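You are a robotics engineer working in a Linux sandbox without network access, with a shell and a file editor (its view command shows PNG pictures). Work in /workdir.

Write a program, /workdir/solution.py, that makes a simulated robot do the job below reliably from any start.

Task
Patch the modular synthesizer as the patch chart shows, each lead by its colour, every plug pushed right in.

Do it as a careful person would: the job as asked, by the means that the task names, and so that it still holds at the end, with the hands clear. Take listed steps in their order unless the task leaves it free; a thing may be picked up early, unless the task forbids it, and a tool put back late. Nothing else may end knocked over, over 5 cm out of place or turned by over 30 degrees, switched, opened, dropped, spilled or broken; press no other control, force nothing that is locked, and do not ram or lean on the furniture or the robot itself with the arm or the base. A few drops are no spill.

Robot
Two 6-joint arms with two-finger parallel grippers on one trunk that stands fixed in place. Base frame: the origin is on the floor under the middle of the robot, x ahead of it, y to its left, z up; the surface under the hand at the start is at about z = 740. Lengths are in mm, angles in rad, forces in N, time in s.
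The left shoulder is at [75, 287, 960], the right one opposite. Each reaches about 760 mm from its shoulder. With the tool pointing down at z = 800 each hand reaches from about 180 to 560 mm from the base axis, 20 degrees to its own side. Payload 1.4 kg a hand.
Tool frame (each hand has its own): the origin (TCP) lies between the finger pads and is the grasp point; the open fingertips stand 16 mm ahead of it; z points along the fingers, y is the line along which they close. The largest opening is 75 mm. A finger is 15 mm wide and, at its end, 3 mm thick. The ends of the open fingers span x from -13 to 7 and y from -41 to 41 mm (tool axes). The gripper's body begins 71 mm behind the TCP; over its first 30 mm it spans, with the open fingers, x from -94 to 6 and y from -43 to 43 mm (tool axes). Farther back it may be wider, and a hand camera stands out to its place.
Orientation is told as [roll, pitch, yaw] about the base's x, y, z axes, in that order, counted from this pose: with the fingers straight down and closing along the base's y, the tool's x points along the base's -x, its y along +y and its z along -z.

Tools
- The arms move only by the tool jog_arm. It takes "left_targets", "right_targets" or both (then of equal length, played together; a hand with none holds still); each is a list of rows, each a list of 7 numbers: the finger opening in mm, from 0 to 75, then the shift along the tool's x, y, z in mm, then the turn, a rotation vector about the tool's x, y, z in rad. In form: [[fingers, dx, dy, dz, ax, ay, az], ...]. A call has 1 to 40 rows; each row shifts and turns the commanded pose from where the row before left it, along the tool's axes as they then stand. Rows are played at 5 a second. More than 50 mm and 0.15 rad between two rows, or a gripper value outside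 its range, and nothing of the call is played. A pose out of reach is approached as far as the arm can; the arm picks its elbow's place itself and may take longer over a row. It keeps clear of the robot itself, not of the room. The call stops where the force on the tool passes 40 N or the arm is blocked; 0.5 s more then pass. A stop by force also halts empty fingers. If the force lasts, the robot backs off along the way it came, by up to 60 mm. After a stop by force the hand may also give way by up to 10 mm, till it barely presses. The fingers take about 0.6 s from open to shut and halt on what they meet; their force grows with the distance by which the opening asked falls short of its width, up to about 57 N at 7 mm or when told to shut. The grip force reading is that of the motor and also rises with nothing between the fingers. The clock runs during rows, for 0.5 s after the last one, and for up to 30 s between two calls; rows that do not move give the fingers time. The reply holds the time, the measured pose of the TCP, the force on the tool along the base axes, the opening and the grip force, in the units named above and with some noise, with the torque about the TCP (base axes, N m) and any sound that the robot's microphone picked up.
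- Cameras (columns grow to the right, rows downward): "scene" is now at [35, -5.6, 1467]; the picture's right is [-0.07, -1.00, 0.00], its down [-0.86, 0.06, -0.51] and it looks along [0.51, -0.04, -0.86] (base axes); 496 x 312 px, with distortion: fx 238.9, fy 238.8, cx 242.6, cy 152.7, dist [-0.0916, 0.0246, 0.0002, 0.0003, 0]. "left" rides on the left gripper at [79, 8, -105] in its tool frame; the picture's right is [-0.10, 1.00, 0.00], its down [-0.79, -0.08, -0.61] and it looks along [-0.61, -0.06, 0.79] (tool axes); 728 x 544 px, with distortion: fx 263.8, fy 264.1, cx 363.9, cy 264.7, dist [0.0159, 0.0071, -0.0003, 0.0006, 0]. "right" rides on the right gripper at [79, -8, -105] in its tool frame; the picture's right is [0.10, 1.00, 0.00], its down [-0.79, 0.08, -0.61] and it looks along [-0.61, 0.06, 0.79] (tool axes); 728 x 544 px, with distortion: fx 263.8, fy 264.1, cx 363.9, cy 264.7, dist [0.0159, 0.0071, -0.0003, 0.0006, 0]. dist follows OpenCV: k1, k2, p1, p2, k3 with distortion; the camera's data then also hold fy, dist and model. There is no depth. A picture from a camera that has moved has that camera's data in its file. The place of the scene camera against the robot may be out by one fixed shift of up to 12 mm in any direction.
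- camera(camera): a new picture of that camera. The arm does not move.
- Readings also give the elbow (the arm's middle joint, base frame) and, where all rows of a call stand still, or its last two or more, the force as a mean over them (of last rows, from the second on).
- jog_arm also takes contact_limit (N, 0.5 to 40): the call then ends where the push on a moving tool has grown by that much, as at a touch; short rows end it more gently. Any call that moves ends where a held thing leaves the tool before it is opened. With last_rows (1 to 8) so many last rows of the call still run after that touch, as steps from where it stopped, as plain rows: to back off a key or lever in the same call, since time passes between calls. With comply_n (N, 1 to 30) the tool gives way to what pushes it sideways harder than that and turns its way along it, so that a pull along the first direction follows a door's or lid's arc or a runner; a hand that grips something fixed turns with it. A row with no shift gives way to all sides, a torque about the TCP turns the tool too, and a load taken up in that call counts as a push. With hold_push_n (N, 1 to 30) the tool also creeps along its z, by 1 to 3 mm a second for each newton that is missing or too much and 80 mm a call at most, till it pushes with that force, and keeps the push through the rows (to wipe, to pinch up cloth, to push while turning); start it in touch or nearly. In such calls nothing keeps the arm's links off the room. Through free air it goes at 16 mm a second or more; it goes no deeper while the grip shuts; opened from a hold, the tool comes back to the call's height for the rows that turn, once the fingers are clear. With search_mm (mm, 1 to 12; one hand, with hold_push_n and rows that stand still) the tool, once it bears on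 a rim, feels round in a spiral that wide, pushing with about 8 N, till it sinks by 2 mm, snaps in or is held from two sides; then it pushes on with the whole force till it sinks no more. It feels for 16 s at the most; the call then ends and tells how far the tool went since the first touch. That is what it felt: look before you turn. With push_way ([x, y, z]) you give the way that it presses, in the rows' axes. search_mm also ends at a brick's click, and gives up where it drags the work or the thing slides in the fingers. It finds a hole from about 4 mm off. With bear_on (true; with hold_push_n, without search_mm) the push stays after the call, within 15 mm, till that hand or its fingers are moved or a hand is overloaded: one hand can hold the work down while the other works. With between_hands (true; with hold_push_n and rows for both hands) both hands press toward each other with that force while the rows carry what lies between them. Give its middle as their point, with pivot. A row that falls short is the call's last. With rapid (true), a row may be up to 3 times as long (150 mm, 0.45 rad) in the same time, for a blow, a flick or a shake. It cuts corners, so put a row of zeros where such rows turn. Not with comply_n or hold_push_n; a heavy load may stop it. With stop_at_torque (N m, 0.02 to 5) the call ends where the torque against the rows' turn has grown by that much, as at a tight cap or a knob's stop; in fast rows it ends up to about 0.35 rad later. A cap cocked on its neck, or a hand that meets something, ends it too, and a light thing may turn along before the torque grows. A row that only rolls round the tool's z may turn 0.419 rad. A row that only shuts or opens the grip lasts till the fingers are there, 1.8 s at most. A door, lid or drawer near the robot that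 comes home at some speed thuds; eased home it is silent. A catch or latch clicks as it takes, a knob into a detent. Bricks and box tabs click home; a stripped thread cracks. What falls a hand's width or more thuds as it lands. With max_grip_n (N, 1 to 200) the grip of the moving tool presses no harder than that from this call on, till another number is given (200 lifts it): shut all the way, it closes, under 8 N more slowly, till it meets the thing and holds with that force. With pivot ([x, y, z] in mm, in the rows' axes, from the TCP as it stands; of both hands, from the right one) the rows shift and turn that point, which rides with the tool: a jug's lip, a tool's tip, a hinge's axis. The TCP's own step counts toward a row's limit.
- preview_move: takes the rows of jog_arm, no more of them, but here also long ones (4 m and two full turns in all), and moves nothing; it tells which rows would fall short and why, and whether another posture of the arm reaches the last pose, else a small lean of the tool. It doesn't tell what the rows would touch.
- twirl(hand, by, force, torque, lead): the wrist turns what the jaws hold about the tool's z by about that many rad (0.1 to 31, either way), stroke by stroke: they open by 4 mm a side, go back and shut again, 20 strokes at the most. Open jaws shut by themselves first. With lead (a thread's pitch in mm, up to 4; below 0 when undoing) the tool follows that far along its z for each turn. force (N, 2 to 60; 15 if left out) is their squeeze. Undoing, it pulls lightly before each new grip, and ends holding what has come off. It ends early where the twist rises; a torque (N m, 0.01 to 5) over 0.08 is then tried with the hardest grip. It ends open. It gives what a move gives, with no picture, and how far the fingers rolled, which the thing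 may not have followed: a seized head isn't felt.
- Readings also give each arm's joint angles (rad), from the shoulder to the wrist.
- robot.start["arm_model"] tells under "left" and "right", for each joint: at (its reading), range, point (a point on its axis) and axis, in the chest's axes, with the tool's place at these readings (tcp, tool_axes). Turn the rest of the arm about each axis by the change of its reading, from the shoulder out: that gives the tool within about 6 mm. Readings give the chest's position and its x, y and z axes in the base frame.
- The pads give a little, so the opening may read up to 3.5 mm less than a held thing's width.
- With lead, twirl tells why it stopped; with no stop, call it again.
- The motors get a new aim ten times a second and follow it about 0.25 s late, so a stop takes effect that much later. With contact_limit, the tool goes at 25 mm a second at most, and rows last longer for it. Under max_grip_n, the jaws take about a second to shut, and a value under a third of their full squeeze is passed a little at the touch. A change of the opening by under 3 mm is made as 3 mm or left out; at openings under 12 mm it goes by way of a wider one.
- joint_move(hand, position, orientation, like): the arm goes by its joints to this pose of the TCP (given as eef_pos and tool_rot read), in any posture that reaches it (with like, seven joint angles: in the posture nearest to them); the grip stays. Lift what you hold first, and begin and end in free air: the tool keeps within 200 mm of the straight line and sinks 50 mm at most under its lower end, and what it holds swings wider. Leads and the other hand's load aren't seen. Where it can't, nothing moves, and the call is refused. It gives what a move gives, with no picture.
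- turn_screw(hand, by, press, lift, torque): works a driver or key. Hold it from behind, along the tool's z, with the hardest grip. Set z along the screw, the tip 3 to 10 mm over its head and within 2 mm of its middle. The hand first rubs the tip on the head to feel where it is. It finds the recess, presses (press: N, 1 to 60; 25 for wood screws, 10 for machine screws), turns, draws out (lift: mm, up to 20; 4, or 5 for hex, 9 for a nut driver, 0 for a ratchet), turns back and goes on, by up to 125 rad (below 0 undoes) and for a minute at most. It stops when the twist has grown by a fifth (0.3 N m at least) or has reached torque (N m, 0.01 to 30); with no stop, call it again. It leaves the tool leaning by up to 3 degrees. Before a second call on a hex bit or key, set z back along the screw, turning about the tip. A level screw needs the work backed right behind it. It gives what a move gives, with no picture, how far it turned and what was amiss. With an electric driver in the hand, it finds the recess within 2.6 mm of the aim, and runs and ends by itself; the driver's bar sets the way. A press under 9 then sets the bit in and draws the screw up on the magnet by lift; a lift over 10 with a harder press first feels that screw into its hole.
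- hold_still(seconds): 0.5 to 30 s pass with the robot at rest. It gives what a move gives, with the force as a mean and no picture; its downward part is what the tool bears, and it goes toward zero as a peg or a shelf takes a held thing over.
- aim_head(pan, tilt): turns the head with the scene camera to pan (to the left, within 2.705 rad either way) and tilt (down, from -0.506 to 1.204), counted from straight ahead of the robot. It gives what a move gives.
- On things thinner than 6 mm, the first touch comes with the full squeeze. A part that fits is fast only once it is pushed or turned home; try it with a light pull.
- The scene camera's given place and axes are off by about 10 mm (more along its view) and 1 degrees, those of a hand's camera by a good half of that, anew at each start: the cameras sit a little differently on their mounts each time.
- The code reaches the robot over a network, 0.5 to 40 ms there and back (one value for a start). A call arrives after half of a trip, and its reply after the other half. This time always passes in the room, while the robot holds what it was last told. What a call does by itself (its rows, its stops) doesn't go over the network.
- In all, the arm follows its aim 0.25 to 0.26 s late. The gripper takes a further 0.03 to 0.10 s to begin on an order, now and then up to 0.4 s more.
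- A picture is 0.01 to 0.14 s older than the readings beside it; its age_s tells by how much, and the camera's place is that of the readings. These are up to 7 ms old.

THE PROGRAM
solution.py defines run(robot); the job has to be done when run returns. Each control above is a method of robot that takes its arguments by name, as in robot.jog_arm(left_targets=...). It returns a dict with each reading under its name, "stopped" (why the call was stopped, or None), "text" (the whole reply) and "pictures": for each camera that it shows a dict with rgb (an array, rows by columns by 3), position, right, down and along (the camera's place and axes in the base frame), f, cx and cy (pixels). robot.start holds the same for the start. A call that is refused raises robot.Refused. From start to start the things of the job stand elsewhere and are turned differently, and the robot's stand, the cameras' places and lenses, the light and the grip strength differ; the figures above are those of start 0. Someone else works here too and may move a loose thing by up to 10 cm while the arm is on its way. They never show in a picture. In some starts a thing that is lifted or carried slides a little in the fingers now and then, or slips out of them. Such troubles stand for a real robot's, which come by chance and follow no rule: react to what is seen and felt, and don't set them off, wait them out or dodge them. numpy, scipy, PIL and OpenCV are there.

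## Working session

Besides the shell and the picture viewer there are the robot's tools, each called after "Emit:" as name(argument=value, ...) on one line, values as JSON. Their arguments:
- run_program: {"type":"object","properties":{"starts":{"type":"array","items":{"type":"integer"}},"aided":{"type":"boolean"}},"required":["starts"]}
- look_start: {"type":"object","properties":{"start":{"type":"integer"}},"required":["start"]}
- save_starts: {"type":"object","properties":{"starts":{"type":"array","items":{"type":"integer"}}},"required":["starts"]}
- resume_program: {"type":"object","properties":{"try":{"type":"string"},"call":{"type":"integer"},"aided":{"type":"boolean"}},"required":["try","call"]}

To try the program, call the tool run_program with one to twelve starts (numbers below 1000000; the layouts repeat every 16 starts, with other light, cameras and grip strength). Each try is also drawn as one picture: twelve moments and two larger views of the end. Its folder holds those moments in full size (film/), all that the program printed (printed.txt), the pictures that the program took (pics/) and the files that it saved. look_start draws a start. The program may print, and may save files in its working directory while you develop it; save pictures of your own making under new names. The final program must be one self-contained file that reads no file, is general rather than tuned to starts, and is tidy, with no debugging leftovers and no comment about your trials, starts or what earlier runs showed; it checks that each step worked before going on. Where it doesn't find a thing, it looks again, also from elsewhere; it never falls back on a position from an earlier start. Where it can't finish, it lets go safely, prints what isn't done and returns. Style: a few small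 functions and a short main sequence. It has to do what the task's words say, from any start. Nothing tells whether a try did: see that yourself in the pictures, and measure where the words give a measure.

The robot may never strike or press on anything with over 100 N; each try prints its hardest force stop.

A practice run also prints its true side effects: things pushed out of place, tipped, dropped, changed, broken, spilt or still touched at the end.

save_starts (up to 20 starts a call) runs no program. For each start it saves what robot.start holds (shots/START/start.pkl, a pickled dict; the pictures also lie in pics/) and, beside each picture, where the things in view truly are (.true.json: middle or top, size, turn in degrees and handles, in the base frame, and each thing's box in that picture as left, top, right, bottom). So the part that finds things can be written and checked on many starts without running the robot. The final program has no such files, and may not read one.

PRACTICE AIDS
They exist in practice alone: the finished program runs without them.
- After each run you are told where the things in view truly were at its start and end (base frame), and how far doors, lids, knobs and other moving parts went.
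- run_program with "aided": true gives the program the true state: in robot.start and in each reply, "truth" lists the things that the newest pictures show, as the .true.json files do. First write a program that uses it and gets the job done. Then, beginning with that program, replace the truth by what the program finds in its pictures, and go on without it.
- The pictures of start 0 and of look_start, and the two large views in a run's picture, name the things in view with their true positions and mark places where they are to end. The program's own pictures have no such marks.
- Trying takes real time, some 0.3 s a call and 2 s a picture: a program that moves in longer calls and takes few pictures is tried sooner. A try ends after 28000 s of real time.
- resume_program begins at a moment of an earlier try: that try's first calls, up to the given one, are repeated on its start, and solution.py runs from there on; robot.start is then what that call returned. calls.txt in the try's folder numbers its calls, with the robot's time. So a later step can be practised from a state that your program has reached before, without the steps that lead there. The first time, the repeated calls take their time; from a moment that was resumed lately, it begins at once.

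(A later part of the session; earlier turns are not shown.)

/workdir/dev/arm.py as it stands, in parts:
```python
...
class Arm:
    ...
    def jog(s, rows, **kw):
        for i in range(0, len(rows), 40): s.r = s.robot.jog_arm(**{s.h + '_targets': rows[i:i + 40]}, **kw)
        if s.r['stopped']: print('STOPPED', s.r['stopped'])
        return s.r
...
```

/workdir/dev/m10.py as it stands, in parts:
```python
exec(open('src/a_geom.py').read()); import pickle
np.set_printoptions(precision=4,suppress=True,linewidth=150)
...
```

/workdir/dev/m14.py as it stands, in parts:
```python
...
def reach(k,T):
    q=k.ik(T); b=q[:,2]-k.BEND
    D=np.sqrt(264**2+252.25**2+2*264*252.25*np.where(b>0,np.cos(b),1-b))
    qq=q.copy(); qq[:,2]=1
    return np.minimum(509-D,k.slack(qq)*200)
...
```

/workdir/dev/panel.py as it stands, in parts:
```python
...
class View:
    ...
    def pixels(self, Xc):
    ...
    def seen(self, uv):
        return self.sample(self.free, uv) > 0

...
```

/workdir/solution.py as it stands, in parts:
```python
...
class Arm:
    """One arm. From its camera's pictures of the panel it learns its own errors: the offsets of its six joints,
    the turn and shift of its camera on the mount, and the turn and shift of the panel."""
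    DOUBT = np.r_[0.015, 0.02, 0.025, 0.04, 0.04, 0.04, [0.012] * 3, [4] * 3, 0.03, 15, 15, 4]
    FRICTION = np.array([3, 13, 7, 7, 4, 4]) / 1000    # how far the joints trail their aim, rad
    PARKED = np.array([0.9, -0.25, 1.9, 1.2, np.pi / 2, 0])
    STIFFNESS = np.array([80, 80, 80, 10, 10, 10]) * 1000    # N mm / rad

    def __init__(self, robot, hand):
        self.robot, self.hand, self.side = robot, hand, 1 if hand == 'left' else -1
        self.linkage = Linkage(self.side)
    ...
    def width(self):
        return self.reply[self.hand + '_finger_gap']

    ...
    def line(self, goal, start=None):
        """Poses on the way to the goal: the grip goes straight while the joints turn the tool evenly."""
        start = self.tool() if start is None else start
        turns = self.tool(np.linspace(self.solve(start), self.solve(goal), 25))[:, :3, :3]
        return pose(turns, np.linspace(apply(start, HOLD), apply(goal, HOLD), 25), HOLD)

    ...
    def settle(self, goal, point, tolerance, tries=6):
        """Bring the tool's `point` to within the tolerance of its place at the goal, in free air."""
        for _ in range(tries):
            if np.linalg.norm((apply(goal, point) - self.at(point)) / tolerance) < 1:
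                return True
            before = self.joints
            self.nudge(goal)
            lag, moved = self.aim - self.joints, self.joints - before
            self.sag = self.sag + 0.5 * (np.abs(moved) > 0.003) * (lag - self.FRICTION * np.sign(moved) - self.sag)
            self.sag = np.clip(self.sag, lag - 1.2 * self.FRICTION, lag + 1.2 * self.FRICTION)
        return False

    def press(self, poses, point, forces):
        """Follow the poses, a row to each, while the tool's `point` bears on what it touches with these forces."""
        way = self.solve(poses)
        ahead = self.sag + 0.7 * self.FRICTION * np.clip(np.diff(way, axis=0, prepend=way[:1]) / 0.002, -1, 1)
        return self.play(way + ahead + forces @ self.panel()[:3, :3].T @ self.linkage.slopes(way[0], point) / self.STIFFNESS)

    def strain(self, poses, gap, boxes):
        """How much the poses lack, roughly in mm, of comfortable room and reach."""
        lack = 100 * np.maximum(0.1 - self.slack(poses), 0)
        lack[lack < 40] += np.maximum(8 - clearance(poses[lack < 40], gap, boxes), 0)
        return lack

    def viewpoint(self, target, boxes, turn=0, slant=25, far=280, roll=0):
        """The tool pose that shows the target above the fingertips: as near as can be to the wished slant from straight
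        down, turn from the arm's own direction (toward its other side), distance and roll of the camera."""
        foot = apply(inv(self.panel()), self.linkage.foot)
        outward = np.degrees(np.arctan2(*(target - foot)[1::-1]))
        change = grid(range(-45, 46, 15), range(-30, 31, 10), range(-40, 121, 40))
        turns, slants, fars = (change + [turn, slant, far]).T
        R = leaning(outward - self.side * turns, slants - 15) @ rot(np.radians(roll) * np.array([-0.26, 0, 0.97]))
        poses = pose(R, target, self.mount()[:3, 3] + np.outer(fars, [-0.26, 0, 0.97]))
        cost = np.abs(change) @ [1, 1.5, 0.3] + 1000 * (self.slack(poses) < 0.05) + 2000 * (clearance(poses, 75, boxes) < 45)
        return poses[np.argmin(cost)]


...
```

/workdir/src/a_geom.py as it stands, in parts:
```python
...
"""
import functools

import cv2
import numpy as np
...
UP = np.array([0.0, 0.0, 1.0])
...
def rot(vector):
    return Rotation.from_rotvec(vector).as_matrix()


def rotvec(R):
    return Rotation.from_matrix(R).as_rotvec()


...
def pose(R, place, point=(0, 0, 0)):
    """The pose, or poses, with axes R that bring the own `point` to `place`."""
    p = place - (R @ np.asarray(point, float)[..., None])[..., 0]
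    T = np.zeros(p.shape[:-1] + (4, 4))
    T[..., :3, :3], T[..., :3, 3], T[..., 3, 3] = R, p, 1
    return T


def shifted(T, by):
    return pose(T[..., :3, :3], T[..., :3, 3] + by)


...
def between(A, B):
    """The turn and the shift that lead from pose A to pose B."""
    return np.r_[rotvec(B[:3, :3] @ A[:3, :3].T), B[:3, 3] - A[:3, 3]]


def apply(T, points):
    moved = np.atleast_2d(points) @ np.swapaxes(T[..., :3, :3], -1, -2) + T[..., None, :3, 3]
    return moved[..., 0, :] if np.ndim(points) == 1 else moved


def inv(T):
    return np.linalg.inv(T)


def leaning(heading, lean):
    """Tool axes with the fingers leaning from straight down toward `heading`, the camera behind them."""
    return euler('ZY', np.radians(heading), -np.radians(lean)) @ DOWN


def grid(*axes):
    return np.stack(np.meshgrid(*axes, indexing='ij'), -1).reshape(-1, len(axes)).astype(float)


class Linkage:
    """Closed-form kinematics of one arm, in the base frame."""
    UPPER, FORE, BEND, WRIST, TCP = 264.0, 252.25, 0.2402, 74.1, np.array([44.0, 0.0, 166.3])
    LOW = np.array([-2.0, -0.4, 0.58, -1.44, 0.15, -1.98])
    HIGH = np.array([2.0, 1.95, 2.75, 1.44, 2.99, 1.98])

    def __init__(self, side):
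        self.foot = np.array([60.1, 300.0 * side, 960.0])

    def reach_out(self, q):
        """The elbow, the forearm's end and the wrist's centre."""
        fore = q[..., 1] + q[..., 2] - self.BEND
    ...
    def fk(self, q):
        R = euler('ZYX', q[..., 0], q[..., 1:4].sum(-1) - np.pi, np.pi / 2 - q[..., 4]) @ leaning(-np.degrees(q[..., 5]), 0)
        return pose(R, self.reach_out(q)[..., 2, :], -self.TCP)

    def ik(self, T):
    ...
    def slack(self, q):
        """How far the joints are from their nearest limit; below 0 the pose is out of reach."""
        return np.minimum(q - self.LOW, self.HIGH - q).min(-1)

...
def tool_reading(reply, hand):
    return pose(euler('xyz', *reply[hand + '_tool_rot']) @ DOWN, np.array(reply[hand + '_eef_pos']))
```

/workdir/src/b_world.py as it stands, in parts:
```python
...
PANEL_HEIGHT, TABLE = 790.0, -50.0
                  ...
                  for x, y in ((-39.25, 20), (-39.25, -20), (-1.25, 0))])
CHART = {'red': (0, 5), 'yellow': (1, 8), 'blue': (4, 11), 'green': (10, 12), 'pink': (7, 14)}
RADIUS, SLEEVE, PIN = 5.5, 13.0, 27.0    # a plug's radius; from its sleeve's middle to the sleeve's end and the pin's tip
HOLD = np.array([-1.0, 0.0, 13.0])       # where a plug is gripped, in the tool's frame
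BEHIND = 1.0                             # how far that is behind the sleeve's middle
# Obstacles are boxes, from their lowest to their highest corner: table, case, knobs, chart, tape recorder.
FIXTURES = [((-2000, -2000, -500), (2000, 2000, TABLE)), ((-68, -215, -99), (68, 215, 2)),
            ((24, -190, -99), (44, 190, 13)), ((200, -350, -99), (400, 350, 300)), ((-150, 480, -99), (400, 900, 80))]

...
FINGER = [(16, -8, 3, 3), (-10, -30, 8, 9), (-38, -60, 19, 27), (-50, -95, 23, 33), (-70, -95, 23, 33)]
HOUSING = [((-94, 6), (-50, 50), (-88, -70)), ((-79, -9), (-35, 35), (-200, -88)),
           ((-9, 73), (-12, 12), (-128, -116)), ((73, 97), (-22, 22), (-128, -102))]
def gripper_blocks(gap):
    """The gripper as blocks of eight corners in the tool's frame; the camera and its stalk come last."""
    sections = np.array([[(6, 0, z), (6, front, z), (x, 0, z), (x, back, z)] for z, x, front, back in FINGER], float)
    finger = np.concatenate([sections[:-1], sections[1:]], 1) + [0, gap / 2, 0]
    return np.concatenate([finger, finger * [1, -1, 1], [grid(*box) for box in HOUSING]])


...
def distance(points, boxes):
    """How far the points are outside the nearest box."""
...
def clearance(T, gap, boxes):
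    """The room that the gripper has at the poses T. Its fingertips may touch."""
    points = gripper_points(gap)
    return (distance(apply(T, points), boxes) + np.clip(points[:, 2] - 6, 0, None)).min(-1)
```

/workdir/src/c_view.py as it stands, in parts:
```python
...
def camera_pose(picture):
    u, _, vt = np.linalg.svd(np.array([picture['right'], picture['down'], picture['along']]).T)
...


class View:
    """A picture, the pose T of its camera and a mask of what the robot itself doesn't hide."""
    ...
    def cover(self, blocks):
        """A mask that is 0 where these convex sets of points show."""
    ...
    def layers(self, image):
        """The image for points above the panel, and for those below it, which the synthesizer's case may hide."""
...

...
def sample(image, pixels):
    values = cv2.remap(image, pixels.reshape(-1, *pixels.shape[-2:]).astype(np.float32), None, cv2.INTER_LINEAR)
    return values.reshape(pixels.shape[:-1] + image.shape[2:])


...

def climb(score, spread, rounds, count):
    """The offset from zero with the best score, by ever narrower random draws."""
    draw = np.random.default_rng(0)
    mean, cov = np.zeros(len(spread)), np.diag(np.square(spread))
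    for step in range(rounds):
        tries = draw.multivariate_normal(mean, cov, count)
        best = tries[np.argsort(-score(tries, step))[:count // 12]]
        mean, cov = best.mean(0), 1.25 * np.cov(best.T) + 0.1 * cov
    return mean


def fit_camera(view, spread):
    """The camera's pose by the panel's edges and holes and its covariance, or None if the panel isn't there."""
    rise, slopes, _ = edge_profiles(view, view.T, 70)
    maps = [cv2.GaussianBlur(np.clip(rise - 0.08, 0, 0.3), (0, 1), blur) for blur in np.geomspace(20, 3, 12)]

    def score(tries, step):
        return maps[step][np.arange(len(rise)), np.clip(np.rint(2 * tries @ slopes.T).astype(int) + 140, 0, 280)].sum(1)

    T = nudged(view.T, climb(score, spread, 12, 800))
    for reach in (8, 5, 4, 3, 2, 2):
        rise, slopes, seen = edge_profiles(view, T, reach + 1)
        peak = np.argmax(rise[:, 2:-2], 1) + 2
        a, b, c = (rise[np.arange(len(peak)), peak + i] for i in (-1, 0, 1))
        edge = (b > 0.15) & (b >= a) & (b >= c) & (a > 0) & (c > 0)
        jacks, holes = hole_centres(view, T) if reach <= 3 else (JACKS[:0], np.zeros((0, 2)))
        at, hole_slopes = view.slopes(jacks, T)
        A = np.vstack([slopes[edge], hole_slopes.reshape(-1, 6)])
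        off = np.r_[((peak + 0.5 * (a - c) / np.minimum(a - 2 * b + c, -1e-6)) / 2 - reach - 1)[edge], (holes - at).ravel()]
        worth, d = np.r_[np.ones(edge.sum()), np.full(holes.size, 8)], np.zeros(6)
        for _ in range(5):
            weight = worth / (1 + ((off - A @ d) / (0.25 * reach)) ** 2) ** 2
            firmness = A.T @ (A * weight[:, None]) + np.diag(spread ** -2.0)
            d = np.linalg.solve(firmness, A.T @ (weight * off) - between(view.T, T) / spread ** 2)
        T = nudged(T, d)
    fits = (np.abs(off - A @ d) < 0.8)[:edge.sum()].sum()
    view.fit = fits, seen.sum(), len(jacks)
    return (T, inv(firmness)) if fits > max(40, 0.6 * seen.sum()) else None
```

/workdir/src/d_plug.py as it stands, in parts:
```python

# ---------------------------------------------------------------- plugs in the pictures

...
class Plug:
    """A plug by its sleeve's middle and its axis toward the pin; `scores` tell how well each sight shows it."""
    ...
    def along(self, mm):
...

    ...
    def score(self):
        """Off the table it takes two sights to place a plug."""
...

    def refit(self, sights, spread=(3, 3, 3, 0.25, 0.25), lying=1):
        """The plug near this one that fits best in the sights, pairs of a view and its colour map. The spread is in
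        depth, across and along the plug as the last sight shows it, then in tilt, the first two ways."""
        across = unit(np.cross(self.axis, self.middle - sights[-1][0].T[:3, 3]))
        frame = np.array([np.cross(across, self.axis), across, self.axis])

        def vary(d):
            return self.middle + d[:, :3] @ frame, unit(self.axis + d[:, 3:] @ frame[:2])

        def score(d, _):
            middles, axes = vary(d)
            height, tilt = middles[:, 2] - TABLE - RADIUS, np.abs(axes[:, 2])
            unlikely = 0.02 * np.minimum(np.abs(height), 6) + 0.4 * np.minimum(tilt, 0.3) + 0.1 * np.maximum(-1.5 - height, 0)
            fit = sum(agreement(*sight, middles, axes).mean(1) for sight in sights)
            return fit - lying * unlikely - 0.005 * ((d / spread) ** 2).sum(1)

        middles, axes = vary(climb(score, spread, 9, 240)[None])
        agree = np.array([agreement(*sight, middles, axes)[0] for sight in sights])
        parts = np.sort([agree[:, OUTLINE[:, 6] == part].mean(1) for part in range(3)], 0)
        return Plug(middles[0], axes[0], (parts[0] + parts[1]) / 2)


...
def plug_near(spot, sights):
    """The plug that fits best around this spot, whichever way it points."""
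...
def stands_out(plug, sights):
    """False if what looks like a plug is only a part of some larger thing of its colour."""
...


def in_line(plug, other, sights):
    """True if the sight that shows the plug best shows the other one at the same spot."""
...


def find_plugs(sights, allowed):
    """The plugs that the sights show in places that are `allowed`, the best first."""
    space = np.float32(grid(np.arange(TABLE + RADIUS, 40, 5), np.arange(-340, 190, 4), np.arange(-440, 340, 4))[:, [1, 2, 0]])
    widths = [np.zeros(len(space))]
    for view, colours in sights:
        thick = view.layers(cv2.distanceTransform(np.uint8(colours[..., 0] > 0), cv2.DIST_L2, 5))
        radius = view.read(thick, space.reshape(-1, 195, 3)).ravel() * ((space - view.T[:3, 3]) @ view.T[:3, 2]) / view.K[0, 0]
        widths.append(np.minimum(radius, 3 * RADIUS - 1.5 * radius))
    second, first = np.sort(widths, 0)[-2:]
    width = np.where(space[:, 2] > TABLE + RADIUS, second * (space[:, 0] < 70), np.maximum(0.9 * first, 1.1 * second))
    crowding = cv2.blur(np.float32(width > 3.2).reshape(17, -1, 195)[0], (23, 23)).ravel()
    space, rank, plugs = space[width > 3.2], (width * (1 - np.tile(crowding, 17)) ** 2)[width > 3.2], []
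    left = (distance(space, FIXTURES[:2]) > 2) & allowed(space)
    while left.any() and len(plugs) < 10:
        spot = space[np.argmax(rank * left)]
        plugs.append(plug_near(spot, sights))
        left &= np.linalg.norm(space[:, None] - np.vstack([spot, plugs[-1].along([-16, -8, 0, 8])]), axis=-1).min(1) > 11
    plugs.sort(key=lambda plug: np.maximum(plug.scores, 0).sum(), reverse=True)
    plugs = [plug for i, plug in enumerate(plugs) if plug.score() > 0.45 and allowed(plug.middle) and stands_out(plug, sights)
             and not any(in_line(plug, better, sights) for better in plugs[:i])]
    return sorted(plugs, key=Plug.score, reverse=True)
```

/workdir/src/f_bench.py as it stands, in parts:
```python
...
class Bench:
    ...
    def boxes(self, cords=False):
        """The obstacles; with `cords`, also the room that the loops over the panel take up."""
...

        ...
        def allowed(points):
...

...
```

```bash
cd /workdir
python3 - <<'E'
import re
def sub(path, old, new):
    s=open(path).read(); assert s.count(old)==1,(path,old,s.count(old)); open(path,'w').write(s.replace(old,new))
# world
sub('src/b_world.py',"CHART = {'red': (0, 5), 'yellow': (1, 8), 'blue': (4, 11), 'green': (10, 12), 'pink': (7, 14)}","CHART = {'blue': (4, 11), 'red': (0, 5), 'yellow': (1, 8), 'pink': (7, 14), 'green': (10, 12)}")
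sub('src/b_world.py',"HOLD = np.array([-1.0, 0.0, 13.0]) ","HOLD = np.array([-1.0, 0.0, 11.0]) ")
sub('src/b_world.py',"((-68, -215, -99), (68, 215, 2)),\n            ((24, -190, -99), (44, 190, 13)), ((200, -350, -99), (400, 350, 300)), ","((-66, -215, -99), (66, 215, 1)),\n            ((24, -190, -99), (44, 190, 11)), ((260, -350, -99), (400, 350, 300)), ")
sub('src/b_world.py',"HOUSING = [((-94, 6), (-50, 50), (-88, -70)), ((-79, -9), (-35, 35), (-200, -88)),","HOUSING = [((-94, 6), (-44, 44), (-94, -70)), ((-79, -9), (-35, 35), (-200, -94)),")
sub('src/a_geom.py',"LOW = np.array([-2.0, -0.4, 0.58, -1.44, 0.15, -1.98])","LOW = np.array([-2.0, -0.4, 0.52, -1.44, 0.15, -1.98])")
sub('src/a_geom.py',"import functools\n","import functools\nimport itertools\n")
# view
sub('src/c_view.py','''def climb(score, spread, rounds, count):
    """The offset from zero with the best score, by ever narrower random draws."""
    draw = np.random.default_rng(0)
    mean, cov = np.zeros(len(spread)), np.diag(np.square(spread))''','''def climb(score, cov, rounds, count):
    """The offset from zero with the best score, by ever narrower random draws."""
    draw, mean = np.random.default_rng(0), np.zeros(len(cov))''')
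sub('src/c_view.py','''def fit_camera(view, spread):
    """The camera's pose by the panel's edges and holes and its covariance, or None if the panel isn't there."""''','''def fit_camera(view, doubt, least):
    """The camera's pose by the panel's edges and holes and its covariance; None unless at `least` so many points fit."""''')
sub('src/c_view.py',"climb(score, spread, 12, 800)","climb(score, doubt, 12, 800)")
sub('src/c_view.py',"+ np.diag(spread ** -2.0)","+ inv(doubt)")
sub('src/c_view.py',"- between(view.T, T) / spread ** 2)","- inv(doubt) @ between(view.T, T))")
sub('src/c_view.py',"fits > max(40, 0.6 * seen.sum())","fits > max(least, 0.6 * seen.sum())")
sub('src/d_plug.py',"climb(score, spread, 9, 240)","climb(score, np.diag(np.square(spread)), 9, 240)")
s=open('src/d_plug.py').read()
s=s[:s.index('def find_plugs')]+'''def find_plugs(sights, low, high, allowed):
    """The plugs that the sights show between the corners `low` and `high`, where they are `allowed`; the best first."""
    space = np.float32(np.stack(np.meshgrid(*map(np.arange, low, high, (4, 4, 5)), indexing='ij'), -1))
    widths = [np.zeros(space.shape[:3])]
    for view, colours in sights:
        thick = view.layers(cv2.distanceTransform(np.uint8(colours[..., 0] > 0), cv2.DIST_L2, 5))
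        radius = view.read(thick, space) * ((space - view.T[:3, 3]) @ view.T[:3, 2]) / view.K[0, 0]
        widths.append(np.minimum(radius, 3 * RADIUS - 1.5 * radius))
    second, first = np.sort(widths, 0)[-2:]
    width = np.where(space[..., 2] > TABLE + RADIUS, second, np.maximum(0.9 * first, 1.1 * second))
    crowding = cv2.blur(np.float32(width[..., 0] > 3.2), (23, 23))[..., None]
    space, rank, plugs = space[width > 3.2], (width * (1 - crowding) ** 2)[width > 3.2], []
    left = (distance(space, FIXTURES[:2]) > 2) & allowed(space)
    while left.any() and len(plugs) < 10:
        spot = space[np.argmax(rank * left)]
        plugs.append(plug_near(spot, sights))
        left &= np.linalg.norm(space[:, None] - np.vstack([spot, plugs[-1].along([-16, -8, 0, 8])]), axis=-1).min(1) > 11
    plugs.sort(key=lambda plug: np.maximum(plug.scores, 0).sum(), reverse=True)
    plugs = [plug for i, plug in enumerate(plugs) if plug.score() > 0.45 and allowed(plug.middle) and stands_out(plug, sights)
             and not any(in_line(plug, better, sights) for better in plugs[:i])]
    return sorted(plugs, key=Plug.score, reverse=True)
'''
open('src/d_plug.py','w').write(s)
sub('src/c_view.py',"values = cv2.remap(image, pixels.reshape(-1, *pixels.shape[-2:]).astype(np.float32), None, cv2.INTER_LINEAR)","values = cv2.remap(image, pixels.reshape(len(pixels), -1, 2).astype(np.float32), None, cv2.INTER_LINEAR)")
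E
cat > src/e_arm.py <<'E'


# ---------------------------------------------------------------- the arms

class Arm:
    """One arm. From its camera's pictures of the panel it learns its own errors: the offsets of its six joints,
    the turn and shift of its camera on the mount, and the turn and shift of the panel."""
    DOUBT = np.diag(np.r_[0.015, 0.02, 0.025, 0.04, 0.04, 0.04, [0.012] * 3, [4] * 3, 0.03, 15, 15, 4] ** 2)
    SLIDE = np.diag(np.r_[[0] * 12, 0.06, 15, 15, 0] ** 2)    # the added doubt when the synthesizer has slid
    WOBBLE = np.diag(np.repeat([0.004, 0.8], 3) ** 2)         # what the errors don't explain of the camera's pose
    FRICTION = np.array([3, 13, 7, 7, 4, 4]) / 1000           # how far the joints trail their aim, rad
    STIFFNESS = np.array([80, 80, 80, 10, 10, 10]) * 1000     # N mm / rad
    PARKED = np.array([0.9, -0.25, 1.9, 1.2, np.pi / 2, 0])

    def __init__(self, robot, hand):
        self.robot, self.hand, self.side = robot, hand, 1 if hand == 'left' else -1
        self.linkage, self.other = Linkage(self.side), None
        self.parked = self.PARKED * [self.side, 1, 1, 1, 1, 1]
        self.read(robot.start)
        self.aim, self.gap, self.held = self.joints, 75, None
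        self.given_mount = inv(tool_reading(self.reply, hand)) @ camera_pose(self.reply['pictures'][hand])
        self.given_panel = pose(np.eye(3), PANEL_HEIGHT * UP)
        self.errors, self.cov, self.sag = np.zeros(16), self.DOUBT, np.zeros(6)

    def read(self, reply):
        self.reply, self.joints = reply, self.linkage.ik(tool_reading(reply, self.hand))

    def panel(self, errors=None):
        errors = self.errors if errors is None else errors
        return self.given_panel @ pose(rot(errors[12] * UP), errors[13:])

    def mount(self, errors=None):
        errors = self.errors if errors is None else errors
        return self.given_mount @ pose(rot(errors[6:9]), errors[9:12])

    def tool(self, joints=None, errors=None):
        errors = self.errors if errors is None else errors
        return inv(self.panel(errors)) @ self.linkage.fk((self.joints if joints is None else joints) + errors[:6])

    def camera(self, errors):
        return self.tool(None, errors) @ self.mount(errors)

    def solve(self, T):
        return self.linkage.ik(self.panel() @ T) - self.errors[:6]

    def slack(self, T):
        return self.linkage.slack(self.solve(T))

    def at(self, point=HOLD):
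        return apply(self.tool(), point)

    def shoulder(self):
        return apply(inv(self.panel()), self.linkage.foot)

    def outward(self, places):
        """The headings from the shoulder to these places."""
        way = places - self.shoulder()
        return np.degrees(np.arctan2(way[..., 1], way[..., 0]))

    def width(self):
        return self.reply[self.hand + '_finger_gap']

    def holds(self):
        return self.gap == 0 and 7.5 < self.width() < 12

    def learn(self, camera, noise):
        """A Kalman step with this measured pose of the camera."""
        errors = self.errors
        for _ in range(3):
            off = between(self.camera(errors), camera)
            slopes = np.stack([off - between(self.camera(errors + d), camera) for d in 1e-5 * np.eye(16)], 1) / 1e-5
            gain = self.cov @ slopes.T @ inv(slopes @ self.cov @ slopes.T + noise)
            errors = self.errors + gain @ (off + slopes @ (errors - self.errors))
        self.errors, self.cov = errors, self.cov - gain @ slopes @ self.cov

    def look(self):
        """A view from the hand's camera, placed by the panel where that shows. It also notices if the panel has slid."""
        picture = self.robot.camera(camera=self.hand)['pictures'][self.hand]
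        self.joints = self.linkage.ik(camera_pose(picture) @ inv(self.given_mount))
        view, before = View(picture, self.camera(self.errors)), self.panel()
        view.free *= cv2.erode(view.cover(apply(self.tool(), gripper_blocks(self.width())[:10])), None)
        slopes = np.stack([between(view.T, self.camera(self.errors + d)) for d in 1e-5 * np.eye(16)], 1) / 1e-5
        for slid in (False, True):
            cov = self.cov + self.SLIDE * (1 if slid else 0.001)
            doubt = slopes @ cov @ slopes.T + self.WOBBLE
            fit = fit_camera(view, 3 * doubt + np.diag(np.diag(doubt)) * (not slid), 80 if slid else 40)
            off = fit and between(view.T, fit[0])
            if fit: view.off, view.chi, view.slid = off, off @ inv(doubt + fit[1]) @ off, slid
            view.placed = bool(fit) and off @ inv(doubt + fit[1]) @ off < 40
            if view.placed:
                view.T, self.cov = fit[0], cov
                self.learn(view.T, fit[1] + self.WOBBLE)
                if slid:
                    self.other.given_panel = self.panel() @ inv(before) @ self.other.given_panel
                    self.other.cov = self.other.cov + 0.03 * self.SLIDE
                break
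        return view

    def rows(self, path):
        poses = self.linkage.fk(np.vstack([self.aim, path]))
        steps = inv(poses[:-1]) @ poses[1:]
        return np.c_[np.full(len(path), self.gap), steps[:, :3, 3], rotvec(steps[:, :3, :3])]

    def grip(self, gap):
        self.gap = gap
        return play({self: [self.aim] * 5})

    def line(self, goal):
        """Poses on the way to the goal: the grip goes straight while the joints turn the tool evenly."""
        turns = self.tool(np.linspace(self.joints, self.solve(goal), 25))[:, :3, :3]
        return pose(turns, np.linspace(self.at(), apply(goal, HOLD), 25), HOLD)

    def route(self, goal, boxes, room):
        """Joint angles on a way to the goal that rises as far as it takes to keep `room` from the boxes."""
        way, lifts = self.line(goal), np.arange(0, 200, 10)
        rooms = np.array([clearance(shifted(way, lift * UP), 40, boxes) for lift in lifts])
        need = lifts[np.argmax(rooms >= np.minimum(room, rooms.max(0) - 5), 0)]
        need = np.minimum(np.maximum.accumulate(need), np.maximum.accumulate(need[::-1])[::-1])
        poses = np.concatenate([shifted(way[0], np.outer(np.linspace(0, need[0], 6), UP)),
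                                shifted(way, np.outer(need, UP)),
                                shifted(way[-1], np.outer(np.linspace(need[-1], 0, 6), UP))])
        return self.solve(poses[1:]) + self.sag

    def nudge(self, goal, pace=5):
        """A straight move with allowance for the joints' friction."""
        ahead = self.sag + self.FRICTION * np.clip((self.solve(goal) - self.joints) / 0.006, -1, 1)
        return sweep({self: self.solve(self.line(goal)[4::5]) + ahead}, pace)

    def settle(self, goal, point, tolerance):
        """Bring the tool's `point` to within the tolerance of its place at the goal, in free air."""
        for _ in range(3):
            if np.linalg.norm((apply(goal, point) - self.at(point)) / tolerance) < 1:
                break
            before = self.joints
            self.nudge(goal)
            lag, moved = self.aim - self.joints, self.joints - before
            self.sag = self.sag + 0.5 * (np.abs(moved) > 0.003) * (lag - self.FRICTION * np.sign(moved) - self.sag)
            self.sag = np.clip(self.sag, lag - 1.2 * self.FRICTION, lag + 1.2 * self.FRICTION).clip(-0.03, 0.03)

    def press(self, poses, point, forces):
        """Follow the poses, a row to each, while the tool's `point` bears on what it touches with these forces."""
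        way = self.solve(poses)
        ahead = self.sag + 0.7 * self.FRICTION * np.clip(np.diff(way, axis=0, prepend=way[:1]) / 0.002, -1, 1)
        return play({self: way + ahead + forces @ self.panel()[:3, :3].T @ self.linkage.slopes(way[0], point) / self.STIFFNESS})

    def strain(self, poses, gap, boxes):
        """How much the poses lack, roughly in mm, of comfortable room and reach."""
        lack = 100 * np.maximum(0.1 - self.slack(poses), 0)
        lack[lack < 40] += np.maximum(8 - clearance(poses[lack < 40], gap, boxes), 0)
        return lack

    def aloft(self, place, turn=0):
        """A pose in easy reach with the grip at this place in the air."""
        poses = pose(leaning(self.outward(place) + turn, np.arange(45, 81, 5)), place, HOLD)
        return poses[np.argmax(np.minimum(self.slack(poses), 0.1))]

    def viewpoint(self, target, boxes, turn=0, slant=25, far=280, roll=0):
        """The tool pose that shows the target above the fingertips: as near as can be to the wished slant from straight
        down, turn from the arm's own direction (toward its other side), distance and roll of the camera."""
        change = grid(range(-45, 46, 15), range(-30, 31, 10), range(-40, 121, 40))
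        turns, slants, fars = (change + [turn, slant, far]).T
        R = leaning(self.outward(target) - self.side * turns, slants - 15) @ rot(np.radians(roll) * np.array([-0.26, 0, 0.97]))
        poses = pose(R, target, self.mount()[:3, 3] + np.outer(fars, [-0.26, 0, 0.97]))
        cost = np.abs(change) @ [1, 1.5, 0.3] + 1000 * (self.slack(poses) < 0.05)
        return poses[np.argmin(cost + 100 * np.maximum(45 - clearance(poses, 75, boxes), 0))]


def play(paths):
    """Send the arms' aims along paths of joint angles, a row to each unless it is too far. True if nothing stopped them."""
    steps = np.stack([arm.rows(path)[:, 1:].reshape(-1, 2, 3) for arm, path in paths.items()])
    parts = (np.linalg.norm(steps, axis=3) / (46, 0.138)).max((0, 2)).astype(int) + 1
    paths = {arm: np.concatenate([np.linspace(a, b, n + 1)[1:] for a, b, n in zip([arm.aim, *path], path, parts)])
             for arm, path in paths.items()}
    mover = next(iter(paths))
    for rows in np.array_split(np.arange(parts.sum()), parts.sum() // 40 + 1):
        reply = mover.robot.jog_arm(**{arm.hand + '_targets': arm.rows(path[rows]).tolist() for arm, path in paths.items()})
        stopped = reply['stopped'] or 'out of reach' in reply['text']
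        for arm in (mover, mover.other):
            arm.read(reply)
        for arm, path in paths.items():
            arm.aim = arm.joints if stopped else path[rows[-1]]
        if stopped:
            return False
    return True


def sweep(corners, pace):
    """Play paths through these joint angles at about `pace` mm a row, easing in and out."""
    corners = {arm: np.vstack([arm.aim, np.clip(way, Linkage.LOW - 0.04, Linkage.HIGH + 0.04)]) for arm, way in corners.items()}
    lengths = {arm: np.r_[0, np.cumsum(np.linalg.norm(np.diff(way, axis=0) * [500, 500, 400, 350, 350, 300], axis=1))] + 1e-9
               for arm, way in corners.items()}
    t = np.linspace(0, 1, int(1.3 * max(length[-1] for length in lengths.values()) / pace) + 3)[1:]
    share = 0.5 * t + 0.5 * t * t * (3 - 2 * t)
    return play({arm: np.stack([np.interp(share * lengths[arm][-1], lengths[arm], angles) for angles in way.T], 1)
                 for arm, way in corners.items()})
E
```

```text
(no output)
```

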